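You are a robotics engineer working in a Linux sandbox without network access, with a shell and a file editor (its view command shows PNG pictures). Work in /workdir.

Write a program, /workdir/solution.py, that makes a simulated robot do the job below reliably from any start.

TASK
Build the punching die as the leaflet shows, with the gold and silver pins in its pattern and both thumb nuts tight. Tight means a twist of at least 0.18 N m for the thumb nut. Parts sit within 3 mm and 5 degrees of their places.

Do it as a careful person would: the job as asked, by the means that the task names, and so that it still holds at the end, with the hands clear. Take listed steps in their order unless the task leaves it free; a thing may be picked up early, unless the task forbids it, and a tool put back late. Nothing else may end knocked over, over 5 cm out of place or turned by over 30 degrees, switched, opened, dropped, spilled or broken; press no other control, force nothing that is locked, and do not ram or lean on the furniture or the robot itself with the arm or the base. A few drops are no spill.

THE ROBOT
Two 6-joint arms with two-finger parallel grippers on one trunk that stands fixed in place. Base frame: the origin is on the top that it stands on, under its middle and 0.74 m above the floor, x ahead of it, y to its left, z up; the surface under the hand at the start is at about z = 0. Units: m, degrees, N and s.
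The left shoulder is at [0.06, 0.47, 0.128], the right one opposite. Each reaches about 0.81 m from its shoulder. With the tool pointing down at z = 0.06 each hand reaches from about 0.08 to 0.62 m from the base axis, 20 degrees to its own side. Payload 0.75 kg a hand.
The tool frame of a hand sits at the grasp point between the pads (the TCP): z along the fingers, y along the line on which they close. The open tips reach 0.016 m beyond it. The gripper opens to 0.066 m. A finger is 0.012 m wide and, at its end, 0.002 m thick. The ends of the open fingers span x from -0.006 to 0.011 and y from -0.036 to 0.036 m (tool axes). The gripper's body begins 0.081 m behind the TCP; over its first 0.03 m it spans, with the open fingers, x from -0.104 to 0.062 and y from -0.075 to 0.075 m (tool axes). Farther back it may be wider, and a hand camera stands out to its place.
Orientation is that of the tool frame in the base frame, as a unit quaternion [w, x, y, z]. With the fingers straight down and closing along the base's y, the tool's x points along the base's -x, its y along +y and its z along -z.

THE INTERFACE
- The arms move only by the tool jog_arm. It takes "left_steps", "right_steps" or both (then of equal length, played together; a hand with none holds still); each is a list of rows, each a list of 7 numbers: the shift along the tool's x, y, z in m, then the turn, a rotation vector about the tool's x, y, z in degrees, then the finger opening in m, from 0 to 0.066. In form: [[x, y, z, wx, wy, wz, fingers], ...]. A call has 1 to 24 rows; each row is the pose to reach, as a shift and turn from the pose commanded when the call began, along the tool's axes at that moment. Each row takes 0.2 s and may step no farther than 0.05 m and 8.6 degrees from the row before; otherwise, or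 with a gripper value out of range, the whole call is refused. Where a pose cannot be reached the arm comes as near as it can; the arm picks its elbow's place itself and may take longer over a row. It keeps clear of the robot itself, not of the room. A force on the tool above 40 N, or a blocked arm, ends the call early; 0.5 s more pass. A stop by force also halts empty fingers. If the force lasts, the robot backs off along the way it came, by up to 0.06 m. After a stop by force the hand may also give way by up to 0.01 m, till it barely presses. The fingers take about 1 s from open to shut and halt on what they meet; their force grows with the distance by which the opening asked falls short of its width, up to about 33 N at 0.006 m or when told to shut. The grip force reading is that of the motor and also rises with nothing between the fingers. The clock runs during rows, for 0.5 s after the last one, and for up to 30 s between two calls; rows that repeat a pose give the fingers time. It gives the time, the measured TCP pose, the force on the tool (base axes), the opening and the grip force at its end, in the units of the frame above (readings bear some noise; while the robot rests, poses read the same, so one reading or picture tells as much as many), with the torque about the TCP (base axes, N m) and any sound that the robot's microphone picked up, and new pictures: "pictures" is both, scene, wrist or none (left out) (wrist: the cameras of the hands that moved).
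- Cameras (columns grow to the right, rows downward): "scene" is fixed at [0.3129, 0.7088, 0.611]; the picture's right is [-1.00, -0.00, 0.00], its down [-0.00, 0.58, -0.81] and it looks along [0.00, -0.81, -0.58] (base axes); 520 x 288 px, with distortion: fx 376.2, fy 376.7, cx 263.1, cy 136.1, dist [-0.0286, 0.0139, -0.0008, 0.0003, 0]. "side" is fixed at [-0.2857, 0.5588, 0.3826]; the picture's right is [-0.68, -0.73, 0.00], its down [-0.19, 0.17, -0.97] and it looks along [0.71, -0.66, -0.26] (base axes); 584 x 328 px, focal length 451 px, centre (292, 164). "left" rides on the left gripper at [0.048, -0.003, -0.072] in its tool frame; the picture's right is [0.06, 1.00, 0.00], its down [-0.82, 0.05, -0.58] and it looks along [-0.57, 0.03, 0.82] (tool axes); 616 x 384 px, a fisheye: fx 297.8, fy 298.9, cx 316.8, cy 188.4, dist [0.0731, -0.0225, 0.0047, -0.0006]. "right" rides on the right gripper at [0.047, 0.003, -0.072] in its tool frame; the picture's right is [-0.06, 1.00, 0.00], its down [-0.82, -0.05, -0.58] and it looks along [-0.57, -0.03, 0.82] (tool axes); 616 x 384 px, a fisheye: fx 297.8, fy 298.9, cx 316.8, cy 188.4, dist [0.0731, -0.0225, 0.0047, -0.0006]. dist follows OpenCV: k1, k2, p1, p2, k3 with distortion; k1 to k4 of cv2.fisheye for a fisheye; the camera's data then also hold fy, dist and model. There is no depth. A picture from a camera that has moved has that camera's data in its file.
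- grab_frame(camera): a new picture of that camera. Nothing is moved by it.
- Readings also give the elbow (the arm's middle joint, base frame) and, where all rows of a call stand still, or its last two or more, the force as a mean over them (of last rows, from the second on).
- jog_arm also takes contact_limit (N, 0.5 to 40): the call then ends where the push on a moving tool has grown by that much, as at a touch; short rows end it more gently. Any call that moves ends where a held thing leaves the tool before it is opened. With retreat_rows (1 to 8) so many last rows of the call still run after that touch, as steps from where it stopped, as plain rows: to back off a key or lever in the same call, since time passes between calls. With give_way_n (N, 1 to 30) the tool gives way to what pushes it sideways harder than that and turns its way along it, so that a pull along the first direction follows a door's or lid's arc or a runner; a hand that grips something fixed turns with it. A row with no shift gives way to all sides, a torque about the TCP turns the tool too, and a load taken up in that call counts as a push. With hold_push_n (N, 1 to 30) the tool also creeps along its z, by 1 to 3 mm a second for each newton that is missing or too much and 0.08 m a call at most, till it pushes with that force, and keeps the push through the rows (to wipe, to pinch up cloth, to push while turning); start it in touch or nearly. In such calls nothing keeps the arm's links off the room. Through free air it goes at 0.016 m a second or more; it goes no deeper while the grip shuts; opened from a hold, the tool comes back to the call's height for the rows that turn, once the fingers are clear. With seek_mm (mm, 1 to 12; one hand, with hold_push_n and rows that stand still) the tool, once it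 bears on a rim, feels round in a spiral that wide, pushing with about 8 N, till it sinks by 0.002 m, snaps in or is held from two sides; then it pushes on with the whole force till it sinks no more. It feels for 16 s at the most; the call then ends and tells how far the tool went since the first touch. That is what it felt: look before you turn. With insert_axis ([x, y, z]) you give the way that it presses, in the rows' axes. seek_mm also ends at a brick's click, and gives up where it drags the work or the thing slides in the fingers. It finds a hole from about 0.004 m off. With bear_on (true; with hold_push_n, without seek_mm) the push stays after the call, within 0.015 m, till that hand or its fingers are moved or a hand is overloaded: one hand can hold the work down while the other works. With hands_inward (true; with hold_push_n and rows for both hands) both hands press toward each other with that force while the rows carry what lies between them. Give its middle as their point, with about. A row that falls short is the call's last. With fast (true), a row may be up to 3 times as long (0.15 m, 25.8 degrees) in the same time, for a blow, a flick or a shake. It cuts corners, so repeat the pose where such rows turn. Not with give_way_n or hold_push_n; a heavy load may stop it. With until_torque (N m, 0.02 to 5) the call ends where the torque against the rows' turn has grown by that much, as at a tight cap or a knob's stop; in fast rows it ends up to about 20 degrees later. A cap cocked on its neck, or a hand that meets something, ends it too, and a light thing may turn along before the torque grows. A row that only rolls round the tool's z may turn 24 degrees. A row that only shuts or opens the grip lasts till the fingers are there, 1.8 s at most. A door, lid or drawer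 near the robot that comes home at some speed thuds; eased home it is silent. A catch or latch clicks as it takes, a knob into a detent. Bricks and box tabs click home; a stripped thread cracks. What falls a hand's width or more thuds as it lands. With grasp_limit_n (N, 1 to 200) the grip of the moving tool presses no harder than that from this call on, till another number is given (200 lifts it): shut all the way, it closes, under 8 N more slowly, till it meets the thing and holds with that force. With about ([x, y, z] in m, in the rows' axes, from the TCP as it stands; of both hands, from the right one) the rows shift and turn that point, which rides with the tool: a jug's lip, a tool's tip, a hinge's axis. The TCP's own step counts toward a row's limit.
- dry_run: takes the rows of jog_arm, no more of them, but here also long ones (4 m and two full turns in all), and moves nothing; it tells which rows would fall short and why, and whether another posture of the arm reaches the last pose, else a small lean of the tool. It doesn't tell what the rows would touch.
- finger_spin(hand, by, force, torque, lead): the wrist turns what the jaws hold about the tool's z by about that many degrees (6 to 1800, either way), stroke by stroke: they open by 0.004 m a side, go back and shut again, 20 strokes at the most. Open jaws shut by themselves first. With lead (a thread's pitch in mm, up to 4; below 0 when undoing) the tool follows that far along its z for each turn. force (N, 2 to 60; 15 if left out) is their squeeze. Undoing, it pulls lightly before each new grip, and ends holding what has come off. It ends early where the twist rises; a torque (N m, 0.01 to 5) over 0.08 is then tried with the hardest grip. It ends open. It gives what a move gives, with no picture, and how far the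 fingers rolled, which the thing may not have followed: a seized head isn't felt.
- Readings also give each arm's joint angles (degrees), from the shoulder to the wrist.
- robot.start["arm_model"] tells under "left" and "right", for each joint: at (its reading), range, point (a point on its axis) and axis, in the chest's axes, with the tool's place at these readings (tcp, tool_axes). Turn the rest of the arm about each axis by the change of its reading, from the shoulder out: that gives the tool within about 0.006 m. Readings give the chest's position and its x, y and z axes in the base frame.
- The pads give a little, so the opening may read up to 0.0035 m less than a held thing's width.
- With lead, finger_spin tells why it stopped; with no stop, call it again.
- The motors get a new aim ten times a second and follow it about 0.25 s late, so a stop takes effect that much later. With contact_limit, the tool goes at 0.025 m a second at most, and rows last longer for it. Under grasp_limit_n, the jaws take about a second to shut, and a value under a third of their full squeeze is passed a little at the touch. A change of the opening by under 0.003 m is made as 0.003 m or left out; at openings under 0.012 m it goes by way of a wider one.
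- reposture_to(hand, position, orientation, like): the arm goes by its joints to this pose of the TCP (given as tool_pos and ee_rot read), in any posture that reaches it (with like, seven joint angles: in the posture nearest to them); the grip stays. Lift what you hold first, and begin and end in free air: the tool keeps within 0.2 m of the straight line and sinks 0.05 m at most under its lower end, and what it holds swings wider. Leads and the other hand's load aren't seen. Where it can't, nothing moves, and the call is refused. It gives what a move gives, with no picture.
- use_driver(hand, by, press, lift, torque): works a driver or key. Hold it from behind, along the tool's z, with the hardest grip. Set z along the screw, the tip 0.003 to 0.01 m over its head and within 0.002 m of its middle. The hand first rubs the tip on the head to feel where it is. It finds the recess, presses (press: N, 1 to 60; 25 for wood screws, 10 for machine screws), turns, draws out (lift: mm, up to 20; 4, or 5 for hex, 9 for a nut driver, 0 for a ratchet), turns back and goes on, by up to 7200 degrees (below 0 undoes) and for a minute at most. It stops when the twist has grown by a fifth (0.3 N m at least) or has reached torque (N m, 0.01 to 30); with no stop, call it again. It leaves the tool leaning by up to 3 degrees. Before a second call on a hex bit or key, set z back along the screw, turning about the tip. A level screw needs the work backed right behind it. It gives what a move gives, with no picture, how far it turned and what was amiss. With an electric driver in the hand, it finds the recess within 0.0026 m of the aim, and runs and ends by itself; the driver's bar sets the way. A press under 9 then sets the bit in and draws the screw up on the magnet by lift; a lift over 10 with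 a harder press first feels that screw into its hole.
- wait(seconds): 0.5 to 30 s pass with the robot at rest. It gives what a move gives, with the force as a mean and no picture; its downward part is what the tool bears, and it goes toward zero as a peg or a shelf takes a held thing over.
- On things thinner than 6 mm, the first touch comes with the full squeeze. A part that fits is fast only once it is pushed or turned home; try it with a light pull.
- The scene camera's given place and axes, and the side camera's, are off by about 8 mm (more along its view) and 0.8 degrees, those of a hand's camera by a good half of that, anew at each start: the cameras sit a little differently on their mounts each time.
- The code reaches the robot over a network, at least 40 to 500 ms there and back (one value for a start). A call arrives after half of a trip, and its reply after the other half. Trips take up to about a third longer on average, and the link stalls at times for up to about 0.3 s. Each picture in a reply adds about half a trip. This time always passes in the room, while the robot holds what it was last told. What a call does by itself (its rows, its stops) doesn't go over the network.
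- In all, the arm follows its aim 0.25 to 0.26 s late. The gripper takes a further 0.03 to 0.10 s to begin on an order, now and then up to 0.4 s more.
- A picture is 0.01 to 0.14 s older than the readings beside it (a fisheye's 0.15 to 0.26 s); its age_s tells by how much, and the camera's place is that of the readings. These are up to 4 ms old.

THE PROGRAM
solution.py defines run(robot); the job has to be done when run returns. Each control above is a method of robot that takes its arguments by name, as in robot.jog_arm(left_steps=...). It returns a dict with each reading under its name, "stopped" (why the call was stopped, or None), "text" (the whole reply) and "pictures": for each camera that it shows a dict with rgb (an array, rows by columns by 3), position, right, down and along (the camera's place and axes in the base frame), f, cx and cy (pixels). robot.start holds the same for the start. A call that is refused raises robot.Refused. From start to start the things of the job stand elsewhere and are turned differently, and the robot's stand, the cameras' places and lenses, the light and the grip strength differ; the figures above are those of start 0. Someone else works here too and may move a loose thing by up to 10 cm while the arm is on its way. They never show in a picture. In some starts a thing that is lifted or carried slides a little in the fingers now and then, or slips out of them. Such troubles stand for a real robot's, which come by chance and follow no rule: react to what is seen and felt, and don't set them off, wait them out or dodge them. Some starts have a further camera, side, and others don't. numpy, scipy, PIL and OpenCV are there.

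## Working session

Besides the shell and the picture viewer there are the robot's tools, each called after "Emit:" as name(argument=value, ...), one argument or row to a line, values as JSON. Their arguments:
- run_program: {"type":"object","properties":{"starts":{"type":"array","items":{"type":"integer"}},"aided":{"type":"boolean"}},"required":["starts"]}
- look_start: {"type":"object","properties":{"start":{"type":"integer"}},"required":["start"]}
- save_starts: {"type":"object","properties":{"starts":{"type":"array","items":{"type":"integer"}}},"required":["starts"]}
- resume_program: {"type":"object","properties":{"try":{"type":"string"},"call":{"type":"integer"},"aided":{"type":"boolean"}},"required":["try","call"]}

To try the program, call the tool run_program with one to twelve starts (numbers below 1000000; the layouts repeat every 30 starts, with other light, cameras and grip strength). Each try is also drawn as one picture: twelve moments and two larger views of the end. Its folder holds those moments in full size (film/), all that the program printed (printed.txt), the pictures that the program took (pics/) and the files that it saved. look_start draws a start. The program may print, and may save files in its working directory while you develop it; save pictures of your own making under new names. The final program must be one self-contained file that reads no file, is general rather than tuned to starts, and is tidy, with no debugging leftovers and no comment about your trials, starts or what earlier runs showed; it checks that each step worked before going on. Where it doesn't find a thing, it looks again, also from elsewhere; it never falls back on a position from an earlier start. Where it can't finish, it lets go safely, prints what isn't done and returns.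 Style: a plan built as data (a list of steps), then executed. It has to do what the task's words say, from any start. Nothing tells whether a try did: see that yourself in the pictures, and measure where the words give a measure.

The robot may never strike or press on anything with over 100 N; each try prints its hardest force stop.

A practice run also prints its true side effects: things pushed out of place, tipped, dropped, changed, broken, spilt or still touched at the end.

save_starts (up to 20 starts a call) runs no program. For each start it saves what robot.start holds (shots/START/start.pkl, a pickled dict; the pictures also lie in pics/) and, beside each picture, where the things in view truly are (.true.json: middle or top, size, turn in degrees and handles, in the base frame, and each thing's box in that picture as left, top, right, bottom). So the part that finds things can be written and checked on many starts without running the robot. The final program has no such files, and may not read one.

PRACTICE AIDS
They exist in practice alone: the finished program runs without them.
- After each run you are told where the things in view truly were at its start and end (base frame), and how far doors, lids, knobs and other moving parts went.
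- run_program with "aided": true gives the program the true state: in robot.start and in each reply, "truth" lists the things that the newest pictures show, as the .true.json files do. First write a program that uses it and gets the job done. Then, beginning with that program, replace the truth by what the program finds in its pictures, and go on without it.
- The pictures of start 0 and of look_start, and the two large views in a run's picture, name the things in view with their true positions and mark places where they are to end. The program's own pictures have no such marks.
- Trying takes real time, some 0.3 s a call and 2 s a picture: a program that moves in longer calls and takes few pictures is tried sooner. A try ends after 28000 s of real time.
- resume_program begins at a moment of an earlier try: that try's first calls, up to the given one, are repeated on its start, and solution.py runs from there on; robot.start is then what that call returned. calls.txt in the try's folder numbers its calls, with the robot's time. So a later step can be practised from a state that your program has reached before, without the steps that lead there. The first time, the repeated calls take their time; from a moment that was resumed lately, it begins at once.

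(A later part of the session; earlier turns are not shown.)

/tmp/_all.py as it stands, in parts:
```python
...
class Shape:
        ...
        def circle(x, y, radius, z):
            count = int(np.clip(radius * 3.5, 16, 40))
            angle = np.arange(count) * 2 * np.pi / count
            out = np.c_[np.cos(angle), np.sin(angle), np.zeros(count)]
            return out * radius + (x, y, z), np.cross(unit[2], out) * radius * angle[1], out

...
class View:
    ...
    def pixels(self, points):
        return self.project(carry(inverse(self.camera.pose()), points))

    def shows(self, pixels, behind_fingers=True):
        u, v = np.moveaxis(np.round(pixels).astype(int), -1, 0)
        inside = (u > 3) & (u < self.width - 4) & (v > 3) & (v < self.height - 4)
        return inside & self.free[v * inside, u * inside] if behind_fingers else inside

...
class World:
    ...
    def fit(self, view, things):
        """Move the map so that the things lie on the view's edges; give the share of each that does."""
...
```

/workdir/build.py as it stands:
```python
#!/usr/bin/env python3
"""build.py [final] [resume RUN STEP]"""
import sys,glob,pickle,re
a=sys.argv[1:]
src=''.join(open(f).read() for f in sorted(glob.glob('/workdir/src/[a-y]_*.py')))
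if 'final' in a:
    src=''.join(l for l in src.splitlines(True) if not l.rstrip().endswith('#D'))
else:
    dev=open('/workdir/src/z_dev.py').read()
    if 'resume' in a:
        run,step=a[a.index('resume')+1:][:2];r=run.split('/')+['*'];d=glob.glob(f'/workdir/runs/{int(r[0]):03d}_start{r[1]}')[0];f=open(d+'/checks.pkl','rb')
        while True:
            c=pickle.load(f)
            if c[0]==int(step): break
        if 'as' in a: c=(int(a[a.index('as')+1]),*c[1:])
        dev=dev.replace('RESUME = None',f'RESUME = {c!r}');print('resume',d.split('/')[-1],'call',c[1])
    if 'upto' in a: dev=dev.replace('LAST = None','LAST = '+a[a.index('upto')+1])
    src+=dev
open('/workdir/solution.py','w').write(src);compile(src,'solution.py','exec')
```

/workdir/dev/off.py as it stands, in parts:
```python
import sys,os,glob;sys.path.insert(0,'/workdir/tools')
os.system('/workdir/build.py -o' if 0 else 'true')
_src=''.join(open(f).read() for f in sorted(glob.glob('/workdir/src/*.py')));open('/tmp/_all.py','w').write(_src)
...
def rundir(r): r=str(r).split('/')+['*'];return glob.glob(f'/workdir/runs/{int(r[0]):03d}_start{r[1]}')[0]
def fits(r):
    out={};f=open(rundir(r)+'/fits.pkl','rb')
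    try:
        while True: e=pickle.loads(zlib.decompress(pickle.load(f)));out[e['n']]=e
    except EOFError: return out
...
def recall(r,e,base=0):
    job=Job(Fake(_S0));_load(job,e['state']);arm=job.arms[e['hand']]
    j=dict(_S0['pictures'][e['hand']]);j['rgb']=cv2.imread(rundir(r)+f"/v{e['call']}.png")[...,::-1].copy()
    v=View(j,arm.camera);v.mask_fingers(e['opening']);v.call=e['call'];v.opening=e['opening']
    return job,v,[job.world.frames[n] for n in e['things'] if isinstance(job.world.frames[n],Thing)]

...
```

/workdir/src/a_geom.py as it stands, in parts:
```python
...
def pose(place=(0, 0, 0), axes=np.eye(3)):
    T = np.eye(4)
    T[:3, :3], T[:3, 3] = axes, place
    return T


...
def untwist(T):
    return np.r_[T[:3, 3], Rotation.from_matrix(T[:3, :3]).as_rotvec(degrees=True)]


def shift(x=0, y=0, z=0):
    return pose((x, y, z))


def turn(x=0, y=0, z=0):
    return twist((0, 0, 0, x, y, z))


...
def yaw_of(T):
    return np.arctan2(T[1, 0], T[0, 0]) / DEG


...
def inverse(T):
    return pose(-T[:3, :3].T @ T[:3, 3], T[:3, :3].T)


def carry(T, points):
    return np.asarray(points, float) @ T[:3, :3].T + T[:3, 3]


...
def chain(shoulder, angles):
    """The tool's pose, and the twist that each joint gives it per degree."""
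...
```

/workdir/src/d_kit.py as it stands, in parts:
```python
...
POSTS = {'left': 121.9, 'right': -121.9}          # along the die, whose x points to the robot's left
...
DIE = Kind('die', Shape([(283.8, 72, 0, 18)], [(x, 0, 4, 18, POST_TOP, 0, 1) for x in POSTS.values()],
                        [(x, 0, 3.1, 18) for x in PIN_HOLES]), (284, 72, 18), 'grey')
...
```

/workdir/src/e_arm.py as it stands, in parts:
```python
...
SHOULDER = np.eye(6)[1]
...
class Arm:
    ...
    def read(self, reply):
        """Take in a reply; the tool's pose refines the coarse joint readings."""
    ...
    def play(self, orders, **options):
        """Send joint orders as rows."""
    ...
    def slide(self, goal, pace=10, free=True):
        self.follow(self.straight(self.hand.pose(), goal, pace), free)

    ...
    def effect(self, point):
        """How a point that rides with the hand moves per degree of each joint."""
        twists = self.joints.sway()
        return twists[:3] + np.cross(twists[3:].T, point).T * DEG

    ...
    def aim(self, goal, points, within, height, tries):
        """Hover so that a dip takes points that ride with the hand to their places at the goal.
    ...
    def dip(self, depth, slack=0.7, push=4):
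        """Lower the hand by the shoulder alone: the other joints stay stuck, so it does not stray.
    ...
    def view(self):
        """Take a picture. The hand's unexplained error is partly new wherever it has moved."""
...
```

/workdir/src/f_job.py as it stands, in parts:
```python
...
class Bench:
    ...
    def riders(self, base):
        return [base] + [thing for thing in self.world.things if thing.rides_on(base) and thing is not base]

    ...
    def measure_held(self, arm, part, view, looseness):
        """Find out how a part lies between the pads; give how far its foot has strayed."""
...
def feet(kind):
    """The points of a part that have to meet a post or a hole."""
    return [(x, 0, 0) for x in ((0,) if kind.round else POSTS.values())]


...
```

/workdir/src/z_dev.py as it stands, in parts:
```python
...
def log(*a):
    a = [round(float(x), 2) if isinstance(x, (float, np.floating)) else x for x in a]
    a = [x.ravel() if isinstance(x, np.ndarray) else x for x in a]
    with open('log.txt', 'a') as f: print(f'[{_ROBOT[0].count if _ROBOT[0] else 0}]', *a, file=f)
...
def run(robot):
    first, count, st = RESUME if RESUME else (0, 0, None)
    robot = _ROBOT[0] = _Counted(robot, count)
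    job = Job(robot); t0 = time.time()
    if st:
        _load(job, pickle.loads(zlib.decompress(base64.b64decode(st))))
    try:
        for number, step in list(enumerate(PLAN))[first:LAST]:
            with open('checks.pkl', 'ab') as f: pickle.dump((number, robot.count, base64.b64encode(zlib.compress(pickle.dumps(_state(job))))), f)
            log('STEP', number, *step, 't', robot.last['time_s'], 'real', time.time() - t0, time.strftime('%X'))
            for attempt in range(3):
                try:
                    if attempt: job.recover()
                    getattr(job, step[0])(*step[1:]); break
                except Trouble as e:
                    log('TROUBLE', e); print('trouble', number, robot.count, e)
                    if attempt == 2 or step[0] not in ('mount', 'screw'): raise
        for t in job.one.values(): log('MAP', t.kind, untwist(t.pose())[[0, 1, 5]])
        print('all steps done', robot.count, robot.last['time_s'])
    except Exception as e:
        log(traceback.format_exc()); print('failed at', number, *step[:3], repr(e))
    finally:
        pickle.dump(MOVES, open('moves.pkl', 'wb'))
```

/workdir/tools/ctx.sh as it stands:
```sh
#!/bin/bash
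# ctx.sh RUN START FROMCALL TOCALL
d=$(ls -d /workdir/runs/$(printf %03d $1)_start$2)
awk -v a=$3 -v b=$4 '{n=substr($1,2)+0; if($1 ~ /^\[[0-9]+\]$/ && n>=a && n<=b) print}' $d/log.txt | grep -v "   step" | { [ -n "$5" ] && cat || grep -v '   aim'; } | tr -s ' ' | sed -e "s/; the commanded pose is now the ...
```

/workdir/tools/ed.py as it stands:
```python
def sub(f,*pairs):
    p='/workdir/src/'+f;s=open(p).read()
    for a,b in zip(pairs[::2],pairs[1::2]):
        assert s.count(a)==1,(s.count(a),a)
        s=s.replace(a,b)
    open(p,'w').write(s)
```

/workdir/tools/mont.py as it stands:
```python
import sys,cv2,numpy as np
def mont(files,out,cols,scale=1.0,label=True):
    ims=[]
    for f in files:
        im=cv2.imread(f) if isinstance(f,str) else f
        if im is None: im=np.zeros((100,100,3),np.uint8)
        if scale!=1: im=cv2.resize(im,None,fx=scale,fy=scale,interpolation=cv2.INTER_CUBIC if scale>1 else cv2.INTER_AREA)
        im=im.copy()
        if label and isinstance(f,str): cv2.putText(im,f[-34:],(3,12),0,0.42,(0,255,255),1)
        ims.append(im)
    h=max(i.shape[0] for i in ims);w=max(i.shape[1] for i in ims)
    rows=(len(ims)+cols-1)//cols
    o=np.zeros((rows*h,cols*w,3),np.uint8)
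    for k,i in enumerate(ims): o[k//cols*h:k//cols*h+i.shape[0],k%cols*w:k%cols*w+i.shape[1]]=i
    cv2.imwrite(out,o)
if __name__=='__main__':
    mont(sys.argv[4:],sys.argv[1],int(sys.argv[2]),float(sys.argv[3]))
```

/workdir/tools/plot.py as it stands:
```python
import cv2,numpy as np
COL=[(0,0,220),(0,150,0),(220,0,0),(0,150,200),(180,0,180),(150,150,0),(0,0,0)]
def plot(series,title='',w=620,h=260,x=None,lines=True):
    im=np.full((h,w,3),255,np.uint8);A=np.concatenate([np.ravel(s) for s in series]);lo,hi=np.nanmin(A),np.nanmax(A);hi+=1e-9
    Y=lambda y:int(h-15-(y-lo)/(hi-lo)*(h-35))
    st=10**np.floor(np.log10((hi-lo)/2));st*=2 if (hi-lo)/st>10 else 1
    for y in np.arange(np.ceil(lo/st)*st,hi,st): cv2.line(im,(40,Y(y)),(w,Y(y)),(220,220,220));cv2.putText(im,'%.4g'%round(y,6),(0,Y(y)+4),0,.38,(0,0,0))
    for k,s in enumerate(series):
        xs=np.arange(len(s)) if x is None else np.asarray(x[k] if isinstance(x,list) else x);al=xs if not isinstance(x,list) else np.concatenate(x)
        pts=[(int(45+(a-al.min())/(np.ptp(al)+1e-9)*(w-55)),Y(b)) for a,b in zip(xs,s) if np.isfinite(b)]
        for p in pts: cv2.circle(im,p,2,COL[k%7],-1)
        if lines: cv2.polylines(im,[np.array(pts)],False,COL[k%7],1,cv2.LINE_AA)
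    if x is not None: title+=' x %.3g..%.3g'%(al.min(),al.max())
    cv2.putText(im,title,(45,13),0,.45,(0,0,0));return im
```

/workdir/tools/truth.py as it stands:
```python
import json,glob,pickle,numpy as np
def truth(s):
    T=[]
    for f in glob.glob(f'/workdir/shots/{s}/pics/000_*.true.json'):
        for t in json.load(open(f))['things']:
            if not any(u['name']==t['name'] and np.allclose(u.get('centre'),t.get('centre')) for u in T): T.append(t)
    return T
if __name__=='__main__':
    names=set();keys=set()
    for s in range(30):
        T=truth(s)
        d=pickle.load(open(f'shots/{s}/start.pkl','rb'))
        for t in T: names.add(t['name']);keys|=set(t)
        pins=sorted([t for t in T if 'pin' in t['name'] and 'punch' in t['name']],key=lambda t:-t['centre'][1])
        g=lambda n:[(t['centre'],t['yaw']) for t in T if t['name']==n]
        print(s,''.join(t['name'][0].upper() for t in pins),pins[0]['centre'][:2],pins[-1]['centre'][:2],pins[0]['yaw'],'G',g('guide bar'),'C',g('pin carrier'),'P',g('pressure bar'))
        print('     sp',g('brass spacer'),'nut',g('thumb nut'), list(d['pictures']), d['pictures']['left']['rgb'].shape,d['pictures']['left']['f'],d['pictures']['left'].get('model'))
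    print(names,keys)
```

```bash
cd /workdir && cat > /tmp/j.py <<'EOF'
exec(open('/workdir/dev/off.py').read())
def mv(r,a,b):
    M=pickle.load(open(rundir(r)+'/moves.pkl','rb'))
    print('==',r)
    for m in M:
        if a<=m['call']<=b:
            sh=(60,470*(1 if m['hand']=='left' else -1),128)
            T0=chain(sh,m['before'])[0];T1=chain(sh,m['after'])[0];Tc=chain(sh,m['rows'][-1])[0]
            print(m['call'],len(m['rows']),'pos',T1[:3,3],'moved',(T1-T0)[:3,3],'rot',untwist(T1@inverse(T0))[3:],'told-after',m['rows'][-1]-m['after'],'F',m['F'],m['w'])
mv('22/8',133,141)
mv('22/9',150,166)
mv('22/1',255,265)
mv('22/12',255,267)
mv('22/13',268,278)
mv('22/2',244,254)
EOF
python3 /tmp/j.py; W=150 tools/ctx.sh 22 1 255 266;  W=150 tools/ctx.sh 22 12 255 268; W=150 tools/ctx.sh 22 13 268 280
```

```text
== 22/8
133 6 pos [295.5  -23.92 113.69] moved [ 65.71   0.37 -15.5 ] rot [ 0.96 -0.4   0.16] told-after [-0.09 -0.43 -0.77  0.11  0.16  0.07] F [0.6, 0.1, -0.6] 29.6
134 2 pos [296.1  -22.9  115.88] moved [0.6  1.02 2.2 ] rot [ 0.26 -0.1  -0.29] told-after [ 0.04 -2.27 -0.75 -0.02 -0.09  0.29] F [-0.4, -2.2, -4.9] 29.6
135 5 pos [296.18 -22.93 106.2 ] moved [ 0.08 -0.04 -9.69] rot [-0.85  0.44  0.  ] told-after [ 0.02 -0.6  -0.57  0.04  0.2   0.1 ] F [-2.6, -4.3, -3.3] 29.6
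137 14 pos [295.92 -17.8   69.79] moved [ -0.27   5.11 -36.32] rot [ 2.56 -1.28 -0.08] told-after [-0.24  1.45  0.85 -0.07 -1.38  0.03] F [-3.6, -7.6, 19.0] 25.8
138 10 pos [295.99 -17.21  64.39] moved [ 0.08  0.59 -5.4 ] rot [-0.6   0.3   0.07] told-after [-0.01  1.32  0.01  0.04 -0.26  0.1 ] F [-4.5, -8.6, 15.2] 25.1
139 2 pos [295.71 -17.1   61.79] moved [-0.28  0.11 -2.6 ] rot [-0.21  0.03  0.08] told-after [-0.08  1.6  -0.    0.12 -0.16  0.11] F [-3.6, -4.6, 17.3] 24.7
140 2 pos [294.7  -19.11  49.9 ] moved [ -1.02  -2.01 -11.89] rot [-1.06  0.69 -0.07] told-after [ 0.07 -2.4  -0.82 -0.09  0.25  0.1 ] F [1.6, 3.6, -0.8] 39.5
141 10 pos [295.39 -19.42 114.29] moved [ 0.7  -0.31 64.39] rot [-0.36  0.27  0.32] told-after [ 0.13 -2.69 -0.54  0.07  0.07 -0.04] F [-0.4, -0.3, -2.1] 39.5
== 22/9
151 6 pos [294.   -18.   108.19] moved [ 65.91   1.24 -14.31] rot [ 0.55 -0.36  0.17] told-after [-0.21 -0.51 -0.13  0.31 -0.19 -0.22] F [0.0, 1.3, -1.1] 29.7
152 2 pos [294.81 -17.97 108.28] moved [0.8  0.03 0.09] rot [ 0.07 -0.19  0.03] told-after [ 0.04 -2.27 -0.54  0.15 -0.27  0.06] F [-0.5, -0.7, -4.8] 29.7
153 2 pos [294.51 -17.67 108.58] moved [-0.3  0.3  0.3] rot [ 0.11  0.1  -0.05] told-after [ 0.03 -2.39 -0.48  0.11  0.02  0.02] F [1.1, 2.6, -2.9] 29.7
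154 2 pos [294.5  -17.5  108.79] moved [-0.01  0.17  0.21] rot [ 0.05 -0.02  0.01] told-after [ 0.01 -2.47 -0.49  0.01  0.04  0.03] F [0.5, 1.1, -3.3] 29.7
155 2 pos [294.39 -17.81 109.1 ] moved [-0.1  -0.31  0.31] rot [-0.1   0.01  0.01] told-after [ 0.01 -2.56 -0.46  0.05 -0.14  0.03] F [-0.4, -0.3, -4.0] 29.7
156 2 pos [295.29 -16.89 109.4 ] moved [0.9  0.92 0.3 ] rot [ 0.26 -0.22 -0.06] told-after [ 0.03 -2.64 -0.44  0.09 -0.07 -0.03] F [3.0, 4.1, -2.0] 29.7
157 2 pos [294.3  -18.4  109.38] moved [-0.99 -1.51 -0.02] rot [-0.41  0.19  0.02] told-after [-0.01 -2.65 -0.58  0.26  0.11 -0.2 ] F [0.6, 1.2, -3.6] 29.7
158 2 pos [294.09 -17.72 109.8 ] moved [-0.21  0.68  0.41] rot [ 0.26  0.1  -0.09] told-after [ 0.04 -2.72 -0.49  0.03 -0.33 -0.02] F [0.2, 0.7, -4.0] 29.7
159 2 pos [294.78 -17.22 110.09] moved [0.69 0.5  0.29] rot [ 0.16 -0.2   0.06] told-after [ 0.02 -2.76 -0.49 -0.03 -0.16 -0.21] F [0.5, 2.0, -3.2] 29.7
160 5 pos [294.81 -17.41 100.1 ] moved [ 0.03 -0.19 -9.99] rot [-0.89  0.51  0.04] told-after [ 0.05 -0.56 -0.52 -0.02  0.12  0.09] F [-1.5, -2.3, -2.3] 29.7
162 14 pos [294.5  -12.21  65.39] moved [ -0.31   5.18 -34.5 ] rot [ 3.07 -0.89 -0.03] told-after [-0.29  1.85  0.85 -0.1  -0.92 -0.45] F [-2.3, -3.4, 21.4] 26.200000000000003
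163 10 pos [294.61 -11.89  62.28] moved [ 0.11  0.32 -3.11] rot [-0.45  0.3   0.07] told-after [ 0.04  1.84  0.   -0.05 -0.4   0.12] F [-4.1, -8.7, 18.1] 25.7
164 2 pos [294.51 -11.58  58.31] moved [-0.1   0.31 -3.97] rot [-0.33 -0.04 -0.03] told-after [-0.06  1.92  0.06  0.16 -0.26 -0.07] F [-5.0, -10.5, 19.5] 24.8
165 2 pos [294.3  -11.62  48.5 ] moved [-0.21 -0.04 -9.81] rot [-0.64  0.28 -0.15] told-after [-0.02 -2.53 -0.53  0.08  0.42 -0.2 ] F [2.9, 7.0, -0.7] 40.0
166 10 pos [294.21 -10.9  112.19] moved [-0.09  0.72 63.7 ] rot [ 0.03 -0.2  -0.01] told-after [-0.09 -2.64 -1.06  0.18  0.39  0.11] F [0.1, 0.0, -3.7] 40.0
== 22/1
255 2 pos [293.1  -20.41 115.29] moved [-0.1   1.08  0.5 ] rot [0.34 0.16 0.09] told-after [ 0.02 -1.12 -0.61  0.05 -0.16  0.12] F [-1.8, -4.5, -3.1] 25.2
256 2 pos [293.09 -20.13 115.49] moved [-0.01  0.28  0.2 ] rot [ 0.07  0.   -0.  ] told-after [-0.03 -1.1  -0.69 -0.   -0.08  0.14] F [-2.2, -3.7, -2.2] 25.2
257 2 pos [293.6  -20.12 115.69] moved [0.51 0.01 0.21] rot [ 0.02 -0.06  0.05] told-after [-0.   -1.12 -0.66 -0.15  0.07  0.26] F [-1.5, -2.9, -1.5] 25.2
258 2 pos [293.5  -20.11 115.6 ] moved [-0.1  0.  -0.1] rot [-0.01  0.01  0.01] told-after [-0.04 -1.11 -0.73  0.02  0.08  0.28] F [-1.2, -1.3, -1.7] 25.2
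259 6 pos [293.7  -20.2  102.99] moved [  0.19  -0.09 -12.6 ] rot [-1.12  0.6  -0.01] told-after [-0.01 -0.29 -0.75  0.04  0.24  0.02] F [-1.5, -3.1, -1.0] 25.2
261 6 pos [293.8  -19.91  91.09] moved [  0.11   0.2  -11.71] rot [ 0.55 -1.4  -0.04] told-after [ 0.29  0.79  0.29 -0.23 -1.18  0.49] F [-2.0, -3.7, 20.1] 25.5
262 6 pos [293.81 -20.    90.89] moved [ 0.   -0.09 -0.19] rot [-0.03  0.01 -0.  ] told-after [-0.03  1.33 -0.74  0.03  0.08  0.  ] F [-3.2, -5.9, 13.7] 25.5
263 2 pos [293.91 -20.17  90.4 ] moved [ 0.11 -0.17 -0.5 ] rot [-0.23  0.14 -0.01] told-after [-0.    1.69 -0.49  0.02 -0.24  0.01] F [-6.7, -11.3, 15.4] 25.5
264 2 pos [293.7  -20.59  78.29] moved [ -0.21  -0.42 -12.11] rot [-1.09  0.59  0.  ] told-after [-0.03 -2.5  -0.68  0.03  0.19  0.01] F [3.3, 5.0, -1.4] 36.4
265 7 pos [293.9  -19.11 112.59] moved [ 0.2   1.49 34.3 ] rot [-0.26  0.17  0.29] told-after [-0.08 -2.84 -0.69  0.04  0.19 -0.3 ] F [-0.1, -1.0, -2.8] 36.4
== 22/12
255 2 pos [299.31 -28.1  112.29] moved [0.01 0.02 0.1 ] rot [-0.01  0.01  0.  ] told-after [-0.09 -1.45 -0.4   0.26 -0.04 -0.02] F [0.2, -1.1, -1.9] 25.4
256 2 pos [299.31 -28.01 112.39] moved [-0.    0.09  0.1 ] rot [ 0.02 -0.01  0.  ] told-after [-0.09 -1.44 -0.42  0.29  0.   -0.03] F [-0.8, -2.2, -1.6] 25.4
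257 2 pos [299.32 -27.98 112.5 ] moved [0.01 0.02 0.11] rot [ 0.03  0.01 -0.01] told-after [-0.08 -1.42 -0.45  0.29  0.02 -0.02] F [-1.1, -2.9, -2.7] 25.4
258 2 pos [299.32 -27.98 112.59] moved [0.  0.  0.1] rot [ 0.01 -0.   -0.  ] told-after [-0.09 -1.43 -0.43  0.33 -0.01 -0.02] F [-1.1, -1.4, -1.4] 25.4
259 2 pos [299.32 -27.98 112.59] moved [0. 0. 0.] rot [0. 0. 0.] told-after [-0.09 -1.44 -0.44  0.36 -0.   -0.02] F [-1.2, -1.4, -1.5] 25.4
260 2 pos [299.13 -27.89 112.88] moved [-0.19  0.1   0.29] rot [ 0.02 -0.    0.01] told-after [-0.11 -1.41 -0.43  0.38 -0.02 -0.03] F [-0.7, -1.4, -2.6] 25.4
261 5 pos [299.3 -27.9 102.6] moved [  0.17  -0.01 -10.28] rot [-0.91  0.5   0.05] told-after [-0.07 -0.45 -0.43  0.11  0.13  0.04] F [-1.3, -2.0, -0.6] 25.4
263 7 pos [299.48 -25.31  91.79] moved [  0.19   2.61 -10.61] rot [ 1.81 -0.56 -0.23] told-after [-0.19  0.71  0.93  0.08 -1.03 -0.01] F [-1.7, 0.2, 19.5] 25.7
264 7 pos [299.49 -25.21  91.59] moved [ 0.01  0.1  -0.2 ] rot [-0.26  0.18  0.07] told-after [-0.08  1.14 -0.02  0.07 -0.47  0.04] F [-5.0, -9.2, 12.9] 25.4
265 2 pos [299.49 -25.22  91.49] moved [ 0.   -0.01 -0.1 ] rot [-0.02 -0.02  0.01] told-after [-0.09  1.69 -0.02  0.1  -0.47  0.04] F [-3.9, -6.9, 18.2] 25.4
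266 2 pos [299.5  -26.1   80.99] moved [  0.    -0.88 -10.5 ] rot [-1.09  0.51  0.01] told-after [-0.07 -2.66 -0.39  0.18 -0.03 -0.02] F [0.1, -0.8, -1.7] 36.2
267 6 pos [299.59 -25.61 113.29] moved [ 0.09  0.49 32.29] rot [-0.16  0.13  0.13] told-after [-0.09 -2.88 -0.7   0.09  0.2  -0.1 ] F [-1.0, -0.5, -2.5] 36.2
== 22/13
268 2 pos [237.41 -24.1  124.61] moved [-1.39 -1.99 -4.9 ] rot [-0.61  0.11  0.15] told-after [ 0.06 -0.37 -0.06  0.04 -0.25 -0.06] F [0.5, 1.6, 1.3] 25.4
270 6 pos [303.   -23.   108.39] moved [ 65.7    1.22 -15.8 ] rot [-0.29  0.27 -0.29] told-after [-0.05 -0.76  0.69  0.05 -0.71 -0.14] F [0.2, 0.5, 0.4] 25.4
271 2 pos [302.7 -23.1 107.8] moved [-0.3  -0.1  -0.59] rot [-0.    0.12 -0.05] told-after [ 0.   -1.58 -0.36  0.06 -0.06 -0.23] F [1.0, 3.0, -0.5] 25.4
272 4 pos [302.4 -22.7 101.5] moved [-0.3  0.4 -6.3] rot [-0.43  0.31  0.13] told-after [-0.03 -0.37 -0.34 -0.05  0.12  0.08] F [-2.2, -3.2, -1.1] 25.4
274 7 pos [302.1  -22.49  84.08] moved [ -0.3    0.22 -17.43] rot [ 1.57 -0.88  0.54] told-after [-0.1   0.6   0.54  0.13 -0.82 -0.05] F [-2.2, -1.5, 19.6] 25.4
275 6 pos [302.19 -22.41  83.59] moved [ 0.09  0.09 -0.48] rot [-0.05 -0.05  0.05] told-after [-0.03  0.78 -0.26  0.1  -0.06 -0.  ] F [-4.4, -8.1, 10.9] 25.4
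276 2 pos [302.19 -22.32  83.19] moved [ 0.    0.08 -0.4 ] rot [-0.09  0.03 -0.03] told-after [-0.04  1.23 -0.15  0.11 -0.16 -0.03] F [-3.8, -7.4, 13.9] 25.4
277 2 pos [301.99 -22.8   73.29] moved [-0.2  -0.48 -9.9 ] rot [-0.83  0.48 -0.01] told-after [ 0.02 -2.66 -0.3  -0.04  0.07  0.  ] F [2.7, 7.0, 0.7] 36.5
278 6 pos [303.21 -22.4  111.6 ] moved [ 1.22  0.4  38.31] rot [ 0.15 -0.16 -0.48] told-after [ 0.07 -2.68 -0.74  0.    0.22  0.1 ] F [-0.6, -1.2, -2.3] 36.5
== 22/2
245 6 pos [296.82 -24.58 113.79] moved [ 63.62   0.51 -14.1 ] rot [ 0.61 -0.02  0.19] told-after [-0.1  -0.62  0.34  0.13 -0.52 -0.14] F [0.1, 1.2, 0.5] 25.5
246 2 pos [296.61 -24.17 113.6 ] moved [-0.21  0.41 -0.2 ] rot [ 0.15  0.14 -0.04] told-after [-0.03 -1.29 -0.41 -0.06 -0.33 -0.2 ] F [-2.4, -3.5, -3.3] 25.5
247 2 pos [296.62 -24.29 113.9 ] moved [ 0.01 -0.12  0.3 ] rot [-0.01  0.03 -0.01] told-after [-0.05 -2.31 -0.36 -0.04 -0.06 -0.29] F [-0.4, 0.7, -2.6] 25.5
248 2 pos [296.71 -24.38 114.2 ] moved [ 0.09 -0.09  0.3 ] rot [-0.08 -0.08  0.31] told-after [-0.1  -1.31 -0.32  0.08 -0.1  -0.1 ] F [-2.1, -4.4, -3.1] 25.5
249 5 pos [296.61 -24.   104.99] moved [-0.11  0.38 -9.21] rot [-0.76  0.51 -0.04] told-after [-0.06 -0.61 -0.35  0.04  0.13 -0.11] F [-2.3, -4.3, -0.1] 25.5
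251 7 pos [297.09 -23.6   78.09] moved [  0.5   0.4 -26.8] rot [ 0.79 -0.55 -0.08] told-after [ 0.07 -0.74  0.5  -0.19 -0.55  0.14] F [0.8, 0.9, 0.8] 25.5
252 2 pos [297.   -24.09  75.91] moved [-0.09 -0.49 -2.18] rot [-0.28  0.12  0.  ] told-after [-0.06 -0.65 -0.42  0.15 -0.04 -0.09] F [-3.4, -5.7, -1.7] 25.5
253 2 pos [297.21 -24.11  75.98] moved [ 0.21 -0.02  0.07] rot [-0.01 -0.   -0.01] told-after [-0.05 -1.32 -0.35  0.13 -0.03 -0.09] F [-0.3, 0.1, -1.2] 35.6
254 7 pos [297.3  -24.11 112.7 ] moved [ 0.1   0.   36.72] rot [-0.42  0.29  0.12] told-after [-0.03 -2.74 -0.79  0.09  0.14 -0.11] F [-0.9, -1.3, -2.6] 35.6
[259] dip 12.73 told 10.73 left 0.15
[260] fit#85 pin ca:0.54 prior 3.1 n 208
[260] held [0.69 0.02 4.87] [ 0.45 0.49 1.82 0.47 -0.43 -0.24] w 25.2
[260] dipped 0 [-0.61 -0.06 -9.39 -0.61 -0.18 -9.1 ]
[262] dip 14.7 told 12.7 left 14.5
[263] dip 14.7 told 17.7 left 14.01
[263] seated 14.01
[266] fit#86 die:0.34 guide :0.56 pin ca:0.51 prior 5.5 n 371
[266] fit#87 die:0.72 guide :0.85 pin ca:0.48 prior 3.9 n 372
[266] mounted 0.48 [ 0.09 -0.39 7.1 0. -0.01 0. ]
[266] STEP 16 mount gold pin left pin carrier 88.9 8 -33 t 478.9 real 428.57 04:05:32
[266] pick gold pin 0.09 [-47.86 37.42 64.9 -1.71 79.4 2.82]
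[261] dip 11.5 told 9.5 left 1.09
[262] fit#79 pin ca:0.88 prior 0.5 n 210
[262] held [ 0.45 -0.03 4.31] [-0.05 0.06 0.01 -0.05 0.03 0.09] w 25.4
[262] dipped 0 [ 0.05 -0.26 -8.07 0.05 -0.41 -6.55]
[264] dip 17.7 told 15.7 left 17.46
[265] dip 17.7 told 20.7 left 17.37
[265] seated 17.37
[268] fit#80 die:0.78 pin ca:0.25 prior 1.3 n 342
[268] mounted 0.25 [ 0.12 0.06 1.17 -0. -0. -0. ]
[268] STEP 16 mount gold pin left pin carrier 88.9 8 -33 t 453.7 real 406.18 04:05:14
[268] pick gold pin 3.21 [-48.19 43.74 53.19 -3.76 81.47 3.14]
[269] fit#80 die:0.73 guide :0.84 prior 0.6 n 142
[269] fit#81 pin ca:0.84 prior 0.3 n 196
[269] held [-0.17 -0.09 5.5 ] [-0.19 -0.01 0.26 -0.19 -0.02 0.28] w 25.4
[272] dip 8.78 told 6.78 left 2.5
[273] fit#82 pin ca:0.82 prior 0.3 n 196
[273] held [-0.24 -0.08 5.47] [-0.07 -0.01 -0.18 -0.07 0.02 0.11] w 25.4
[273] dipped 0 [ 0.24 0.18 -3.31 0.23 0.04 -5.65]
[275] dip 13.63 told 11.63 left 13.13
[276] dip 13.63 told 16.63 left 12.72
[276] seated 12.72
[279] fit#83 die:0.75 pin ca:0.41 prior 2.7 n 330
[279] mounted 0.41 [ 0. 0.07 5.08 -0. 0. 0.01]
[279] STEP 16 mount gold pin left pin carrier 88.9 8 -33 t 569.6 real 464.58 04:06:32
[279] pick gold pin 10.15 [-44.73 38.8 64.89 -3.7 55.96 4.92]
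```

```bash
cd /workdir && cat > /tmp/j.py <<'EOF'
exec(open('/workdir/dev/off.py').read())
def tr(r):
    f=open(rundir(r)+'/truth.pkl','rb');out=[]
    try:
        while True: out.append(pickle.load(f))
    except EOFError: return out
for r,a,b in (('22/8',136,160),('22/9',161,170),('22/1',260,310),('22/12',262,300),('22/13',273,310)):
    print('==',r)
    last=None
    for c,t in tr(r):
        if a<=c<=b:
            for th in t:
                if ('guide' in th['name'] and r in ('22/8','22/9')) or 'carrier' in th['name'] and r not in ('22/8','22/9'):
                    s=str({k:v for k,v in th.items() if k not in('box','boxes','handles')})
                    if s!=last: print(c,s[:250])
                    last=s
EOF
python3 /tmp/j.py
```

```text
== 22/8
136 {'name': 'guide bar', 'centre': [0.297, -0.025, 0.091], 'size': [0.274, 0.03, 0.014], 'yaw': 90.0, 'tilt': 1, 'foot_top_z': [0.082, 0.1]}
142 {'name': 'guide bar', 'centre': [0.297, -0.025, 0.076], 'size': [0.274, 0.03, 0.014], 'yaw': 90.0, 'tilt': 5, 'foot_top_z': [0.058, 0.095]}
== 22/9
161 {'name': 'guide bar', 'centre': [0.297, -0.025, 0.09], 'size': [0.274, 0.03, 0.014], 'yaw': 90.0, 'tilt': 1, 'foot_top_z': [0.081, 0.099]}
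167 {'name': 'guide bar', 'centre': [0.298, -0.025, 0.075], 'size': [0.274, 0.03, 0.014], 'yaw': 90.0, 'tilt': 5, 'foot_top_z': [0.057, 0.094]}
== 22/1
260 {'name': 'pin carrier', 'centre': [0.297, -0.025, 0.085], 'size': [0.274, 0.026, 0.008], 'yaw': 90.0, 'tilt': 2, 'foot_top_z': [0.077, 0.093]}
266 {'name': 'pin carrier', 'centre': [0.298, -0.025, 0.074], 'size': [0.274, 0.026, 0.008], 'yaw': 90.0, 'tilt': 5, 'foot_top_z': [0.058, 0.091]}
304 {'name': 'pin carrier', 'centre': [0.298, -0.025, 0.074], 'size': [0.274, 0.026, 0.008], 'yaw': 90.0, 'tilt': 5, 'foot_top_z': [0.058, 0.09]}
== 22/12
262 {'name': 'pin carrier', 'centre': [0.298, -0.024, 0.089], 'size': [0.274, 0.026, 0.008], 'yaw': 90.0, 'tilt': 0, 'foot_top_z': [0.084, 0.094]}
268 {'name': 'pin carrier', 'centre': [0.298, -0.024, 0.085], 'size': [0.274, 0.026, 0.008], 'yaw': 90.0, 'tilt': 0, 'foot_top_z': [0.081, 0.089]}
== 22/13
273 {'name': 'pin carrier', 'centre': [0.297, -0.026, 0.092], 'size': [0.274, 0.026, 0.008], 'yaw': 90.0, 'tilt': 1, 'foot_top_z': [0.086, 0.097]}
279 {'name': 'pin carrier', 'centre': [0.297, -0.025, 0.073], 'size': [0.274, 0.026, 0.008], 'yaw': 90.0, 'tilt': 5, 'foot_top_z': [0.057, 0.09]}
294 {'name': 'pin carrier', 'centre': [0.297, -0.025, 0.073], 'size': [0.274, 0.026, 0.008], 'yaw': 90.0, 'tilt': 5, 'foot_top_z': [0.057, 0.089]}
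```

```bash
cd /workdir && cat > /tmp/j.py <<'EOF'
exec(open('/workdir/dev/off.py').read())
ims=[]
for r in ('22/2','22/8','22/13'):
    F=fits(r)
    best=[]
    for n,e in F.items():
        if not 30<e['call']<120: continue
        job,v,th=recall(r,e)
        if th[0].kind is not DIE: continue
        for x in POSTS.values():
            p=carry(job.die.pose(),[(x,0,92),(x,0,70)])
            px=v.pixels(p)
            if v.shows(px).all(): best.append((np.linalg.norm(px[0]-px[1]),n,x))
    best.sort(reverse=True)
    for d,n,x in best[:2]:
        job,v,th=recall(r,F[n]);job.world.fit(v,th)
        p=carry(job.die.pose(),[(x,0,z) for z in (92,81,70)]);px=v.pixels(p)
        c=px[1].astype(int);s=45
        im=cv2.copyMakeBorder(v.image[...,::-1].astype(np.uint8),s,s,s,s,0)[c[1]:c[1]+2*s,c[0]:c[0]+2*s]
        im=cv2.resize(im,None,fx=5,fy=5,interpolation=cv2.INTER_CUBIC)
        for u in px: cv2.circle(im,tuple(((u-c+s+.5)*5).astype(int).tolist()),2,(0,0,255),-1)
        ims.append(im);print(r,n,d)
mont(ims,'/workdir/v/m1.png',3)
EOF
python3 /tmp/j.py
```

```text
22/2 17 24.401781784850787
22/2 31 23.530035050971915
22/8 42 25.332140165757842
22/8 28 21.213468309509242
22/13 28 24.79915138120144
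22/13 42 24.2408763582108
```

View /workdir/v/m1.png

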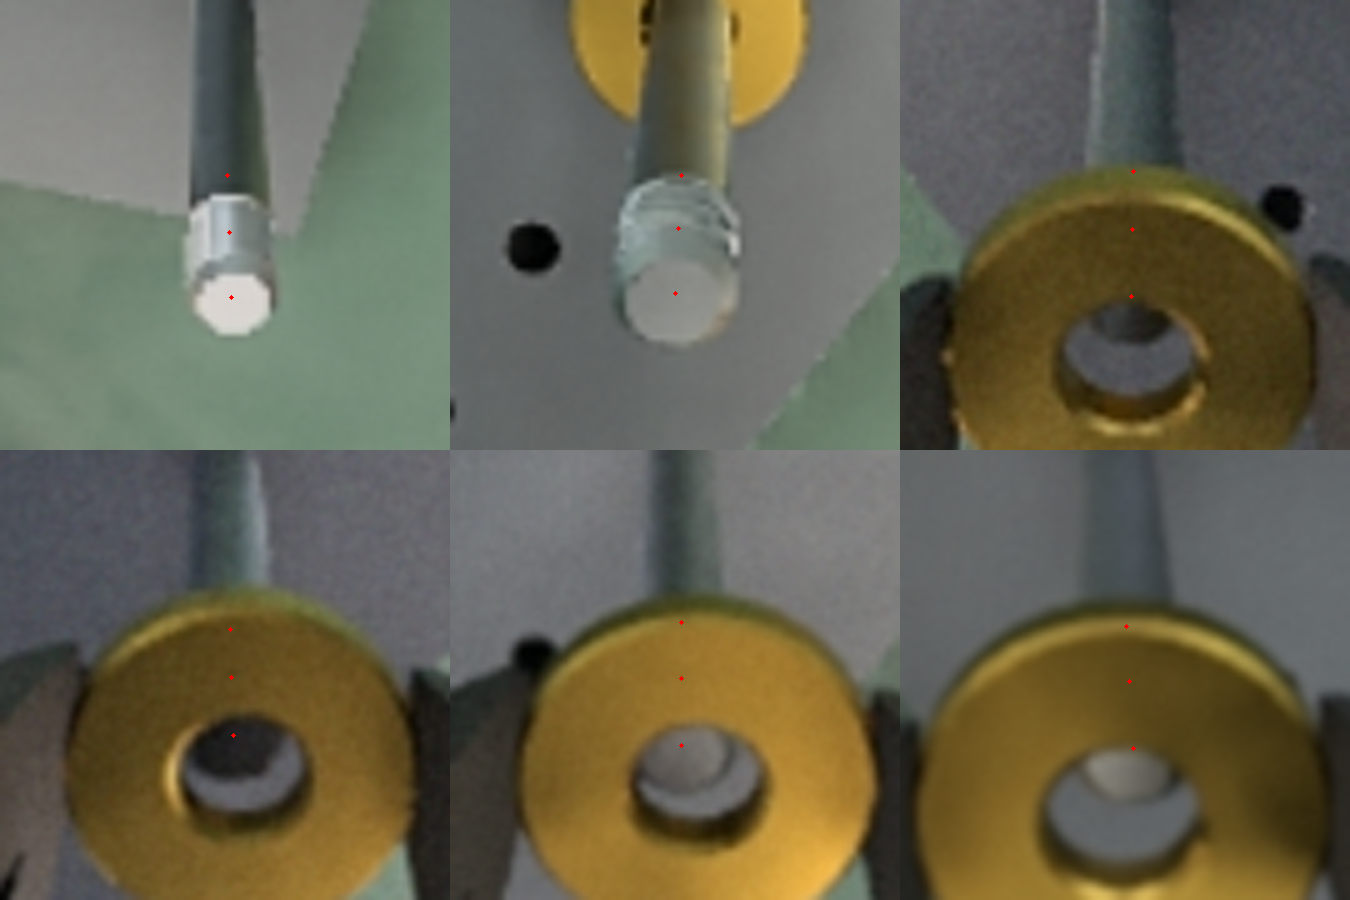

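```bash
cd /workdir
python3 - <<'EOF'
import sys;sys.path.insert(0,'/workdir/tools')
from ed import sub
sub('/workdir/build.py',"    if 'upto' in a:","""    if 'exp' in a:
        import zlib,base64
        run,n,file=a[a.index('exp')+1:][:3];r=run.split('/')+['*'];d=glob.glob(f'/workdir/runs/{int(r[0]):03d}_start{r[1]}')[0];f=open(d+'/fits.pkl','rb')
        while True:
            e=pickle.loads(zlib.decompress(pickle.load(f)))
            if e['n']==int(n): break
        c=(-1,e['call'],base64.b64encode(zlib.compress(pickle.dumps(e['state']))))
        dev=dev.replace('RESUME = None',f'RESUME = {c!r}')+open(file).read();print('resume',d.split('/')[-1],'call',c[1])
    if 'upto' in a:""")
sub('/workdir/src/z_dev.py',"    try:\n        for number, step in","    try:\n        if first < 0:\n            number, step = -1, ()\n            return experiment(job, robot)\n        for number, step in")
EOF
cat tools/ed.py; ls runs | tail -12; grep -n "fit#" runs/022_start9/log.txt | sed -n '52,60p'; cat runs/022_start8/calls.txt | sed -n '133,139p' | cut -c1-200
```

```text
def sub(f,*pairs):
    p='/workdir/src/'+f;s=open(p).read()
    for a,b in zip(pairs[::2],pairs[1::2]):
        assert s.count(a)==1,(s.count(a),a)
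        s=s.replace(a,b)
    open(p,'w').write(s)
021_start64
021_start68
022_start1
022_start11
022_start12
022_start13
022_start2
022_start5
022_start6
022_start7
022_start8
022_start9
150:[136]  fit#52 guide :0.19 prior 2.2 n 382
152:[139]  fit#53 guide :0.98 prior 0.6 n 202
153:[141]  fit#54 guide :0.98 prior 0.5 n 197
158:[145]  fit#55 guide :0.98 prior 1.0 n 209
161:[148]  fit#56 guide :0.98 prior 0.6 n 209
164:[150]  fit#57 die:0.94 spacer:0.80 prior 0.5 n 109
165:[150]  fit#58 guide :0.95 prior 0.4 n 209
185:[161]  fit#59 guide :0.95 prior 0.2 n 209
191:[167]  fit#60 die:0.18 guide :0.20 prior 2.4 n 363
133 254.0 s jog_arm
134 255.1 s jog_arm
135 256.7 s jog_arm
136 257.5 s jog_arm
137 261.3 s jog_arm
138 263.9 s jog_arm
139 264.9 s jog_armTraceback (most recent call last):
  File "<stdin>", line 3, in <module>
  File "/workdir/tools/ed.py", line 2, in sub
    p='/workdir/src/'+f;s=open(p).read()
                          ~~~~^^^
FileNotFoundError: [Errno 2] No such file or directory: '/workdir/src//workdir/build.py'
```

```bash
cd /workdir && python3 - <<'EOF'
import sys;sys.path.insert(0,'/workdir/tools')
from ed import sub
sub('../build.py',"    if 'upto' in a:","""    if 'exp' in a:
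        import zlib,base64
        run,n,file=a[a.index('exp')+1:][:3];r=run.split('/')+['*'];d=glob.glob(f'/workdir/runs/{int(r[0]):03d}_start{r[1]}')[0];f=open(d+'/fits.pkl','rb')
        while True:
            e=pickle.loads(zlib.decompress(pickle.load(f)))
            if e['n']==int(n): break
        c=(-1,e['call'],base64.b64encode(zlib.compress(pickle.dumps(e['state']))))
        dev=dev.replace('RESUME = None',f'RESUME = {c!r}')+open(file).read();print('resume',d.split('/')[-1],'call',c[1])
    if 'upto' in a:""")
sub('z_dev.py',"    try:\n        for number, step in","    try:\n        if first < 0:\n            number, step = -1, ()\n            return experiment(job, robot)\n        for number, step in")
EOF
mkdir -p exp; cat > exp/ledge.py <<'EOF'

def experiment(job, robot):
    arm = job.arms['right']; part = job.riders(arm.hand)[1]; ends = feet(part.kind)
    heading = turn(z=180 * round(yaw_of(inverse(job.die.pose()) @ part.pose()) / 180))
    def goal(*place): return job.die.pose() @ shift(*place) @ heading @ inverse(part.offset)
    def look(tag):
        job.measure_held(arm, part, arm.view(), (0.3, 0.1, 0.3, 0.2, 2, 0.2))
        at = carry(inverse(job.die.pose()) @ part.pose(), ends) - ends @ heading[:3, :3].T
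        log('EXP', tag, at, 'F', robot.last['right_ft_force'], 'M', robot.last['right_moment'])
        return at
    def wiggle(depth, a0, a4, rows=12):
        start, fall = arm.joints.angles, -arm.effect(arm.hand.pose()[:3, 3])[2]
        order = start + arm.leads.mean(0) + SHOULDER * np.ptp(arm.leads, axis=0) / 2
        orders = []
        for i in range(1, rows + 1):
            w = np.zeros(6); w[0] = a0 * np.sin(2 * np.pi * i / 6); w[4] = a4 * np.sin(2 * np.pi * i / 4)
            orders.append(order + w + SHOULDER * depth * i / rows / fall[1])
        arm.play(orders + orders[-1:])
    look('start')
    for k, (dx, dy) in enumerate(((0, 0), (2, 0), (-2, 0), (0, 2), (0, -2), (1.5, 1.5), (-1.5, -1.5), (1.5, -1.5), (-1.5, 1.5))):
        arm.slide(goal(0, 0, 85), 6, free=False)
        arm.aim(goal(dx, dy, 81), carry(part.offset, ends), 0.5, 3.5, 2)
        at = look(f'{k} aimed {dx} {dy}')
        arm.dip(at[:, 2].max() - 76, slack=2, push=0)
        at = look(f'{k} dipped')
        if at[:, 2].max() > 79.5:
            wiggle(2, 0.3, 0.6)
            at = look(f'{k} wiggled')
EOF
./build.py exp 22/8 51 exp/ledge.py
```

```text
resume 022_start8 call 136
```

Emit:
resume_program(
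  try="022_start8",
  call=136,
  aided=true,
)

```text
start 8: the program ran to its end; ended at 364 s after 81 calls; force stops 0; side effects: die guide is still touched; picture: runs/023_start8/film.png
truly, at the start (base frame, m): guide bar middle [0.409, -0.243, 0.019], turned 10.0 degrees; pin carrier middle [0.428, -0.349, 0.016], turned 10.0 degrees; pressure bar middle [0.419, -0.297, 0.016], turned 10.0 degrees; long punch pin middle [0.424, 0.057, 0.032], turned -85.0 degrees; short punch pin middle [0.421, 0.092, 0.03], turned -85.0 degrees; long punch pin middle [0.427, 0.021, 0.032], turned -85.0 degrees; short punch pin middle [0.43, -0.015, 0.03], turned -85.0 degrees; short punch pin middle [0.438, -0.123, 0.03], turned -85.0 degrees; long punch pin middle [0.432, -0.051, 0.032], turned -85.0 degrees; short punch pin middle [0.441, -0.159, 0.03], turned -85.0 degrees; long punch pin middle [0.435, -0.087, 0.032], turned -85.0 degrees; brass spacer middle [0.394, 0.252, 0.021], turned -94.0 degrees; urethane buffer middle [0.454, 0.248, 0.02], turned -94.0 degrees; brass spacer middle [0.39, 0.192, 0.021], turned -94.0 degrees; urethane buffer middle [0.45, 0.188, 0.02], turned -94.0 degrees; thumb nut middle [0.514, 0.244, 0.017], turned 86.0 degrees
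truly, at the end (base frame, m): guide bar middle [0.296, -0.024, 0.088], turned 90.0 degrees; pin carrier middle [0.428, -0.349, 0.016], turned 10.0 degrees; pressure bar middle [0.419, -0.297, 0.016], turned 10.0 degrees; long punch pin middle [0.424, 0.057, 0.032], turned -85.0 degrees; short punch pin middle [0.421, 0.092, 0.03], turned -85.0 degrees; long punch pin middle [0.427, 0.021, 0.032], turned -85.0 degrees; short punch pin middle [0.43, -0.015, 0.03], turned -85.0 degrees; short punch pin middle [0.438, -0.123, 0.03], turned -85.0 degrees; long punch pin middle [0.432, -0.051, 0.032], turned -85.0 degrees; short punch pin middle [0.441, -0.159, 0.03], turned -85.0 degrees; long punch pin middle [0.435, -0.087, 0.032], turned -85.0 degrees; brass spacer middle [0.297, 0.097, 0.021], turned -138.0 degrees; urethane buffer middle [0.454, 0.248, 0.02], turned -94.0 degrees; brass spacer middle [0.297, -0.148, 0.021], turned -133.0 degrees; urethane buffer middle [0.45, 0.188, 0.02], turned -94.0 degrees; thumb nut middle [0.514, 0.244, 0.017], turned 86.0 degrees
```

```bash
cd /workdir && grep EXP runs/023_start8/log.txt | tr -s ' '
```

```text
[137] EXP start [-0.68 0.57 82.22 -0.65 0.51 85.93] F [-1.8, -4.0, -2.2] M [0.04, -0.05, -0.02]
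[141] EXP 0 aimed 0 0 [-0.05 0.01 82.38 -0.05 -0.37 82.09] F [2.1, 3.2, -2.9] M [-0.03, -0.03, 0.0]
[144] EXP 0 dipped [ 0.01 0.23 81.79 0.01 -0.35 81.64] F [-3.5, -6.7, 5.1] M [0.26, -0.08, -0.02]
[146] EXP 0 wiggled [ 0.1 0.12 81.89 0.1 -0.37 81.53] F [0.0, 0.5, 9.0] M [-0.37, 0.1, 0.02]
[150] EXP 1 aimed 2 0 [-0.27 0.25 82.7 -0.27 0.2 83.06] F [-5.1, -10.9, -6.7] M [0.05, 0.02, 0.17]
[153] EXP 1 dipped [ 0.16 0.42 81.93 0.16 -0.05 81.8 ] F [-4.6, -9.0, 7.0] M [0.22, -0.02, 0.08]
[155] EXP 1 wiggled [ 0.07 0.33 81.93 0.08 -0.12 81.89] F [-2.8, -6.1, 4.1] M [0.08, -0.04, 0.02]
[159] EXP 2 aimed -2 0 [-0.9 -0.07 81.93 -0.9 -0.11 82.42] F [1.0, 2.9, -3.5] M [0.15, 0.01, 0.06]
[161] EXP 2 dipped [-0.4 0.23 81.98 -0.18 0.22 71.57] F [-1.8, -5.2, -0.9] M [0.24, -0.02, 0.09]
[163] EXP 2 wiggled [-0.43 0.55 78.54 -0.09 0.73 65.68] F [0.8, 1.3, -0.6] M [-0.12, 0.08, 0.05]
[167] EXP 3 aimed 0 2 [-0.01 0.43 83.32 -0. 1.27 83.47] F [0.3, -0.3, -2.4] M [-0.15, 0.02, -0.06]
[170] EXP 3 dipped [-0.22 0.57 81.82 -0.22 1.28 82.04] F [-2.4, -5.5, 8.3] M [0.05, 0.02, 0.01]
[172] EXP 3 wiggled [-0.24 0.53 81.81 -0.24 1.18 82.02] F [-2.1, -5.5, 5.0] M [0.02, 0.01, -0.05]
[176] EXP 4 aimed 0 -2 [-0.22 0.05 82.12 -0.22 -0.4 82.75] F [-5.3, -6.9, -5.9] M [0.12, 0.01, -0.02]
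[179] EXP 4 dipped [-0.08 0.2 81.94 -0.08 -0.15 81.74] F [-5.1, -9.6, 6.0] M [0.22, -0.02, 0.02]
[181] EXP 4 wiggled [-0.15 0.1 81.99 -0.15 -0.15 81.95] F [-1.7, -6.0, 6.1] M [0.03, -0.01, 0.01]
[185] EXP 5 aimed 1.5 1.5 [ 0.04 0.05 83.37 0.04 -0.17 83.12] F [-1.7, -6.8, -2.5] M [-0.2, -0.05, 0.13]
[188] EXP 5 dipped [-0.07 0.4 81.91 -0.07 0.01 82.03] F [-3.8, -10.6, 5.3] M [0.23, -0.04, 0.08]
[190] EXP 5 wiggled [-0.14 0.33 81.99 -0.14 0.02 81.9 ] F [-5.1, -10.6, 2.2] M [0.22, -0.04, 0.09]
[194] EXP 6 aimed -1.5 -1.5 [-0.16 -0.23 82.72 -0.16 -0.37 82.68] F [0.0, 2.7, -5.0] M [0.11, 0.11, -0.06]
[197] EXP 6 dipped [ 0.04 0.2 82.18 0.05 -0.26 82.07] F [-2.3, -7.0, 8.6] M [-0.03, 0.08, 0.02]
[199] EXP 6 wiggled [-0.02 0.1 82.26 -0.02 -0.29 82.02] F [-2.4, -6.1, 5.2] M [0.04, 0.07, 0.0]
[203] EXP 7 aimed 1.5 -1.5 [ 0.03 -0.26 82.76 0.04 -0.4 83.38] F [-1.6, -1.9, -2.1] M [-0.42, 0.21, -0.05]
[206] EXP 7 dipped [ 0.19 0.2 82.02 0.19 -0.15 81.7 ] F [-1.5, -3.2, 12.0] M [-0.32, 0.09, -0.01]
[208] EXP 7 wiggled [ 0.2 0.14 82.12 0.2 -0.23 81.79] F [-1.9, -3.2, 10.8] M [-0.42, 0.05, -0.01]
[212] EXP 8 aimed -1.5 1.5 [-0.29 1.64 82.62 -0.29 1.17 81.96] F [4.8, 7.6, -2.4] M [-0.07, 0.05, 0.01]
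[215] EXP 8 dipped [-0. 1.75 81.98 -0. 1.5 81.83] F [-3.1, -7.3, 8.7] M [0.07, -0.03, 0.0]
[217] EXP 8 wiggled [-0.05 1.66 81.94 -0.05 1.47 81.75] F [-1.4, -3.3, 10.0] M [-0.26, 0.08, -0.02]
```

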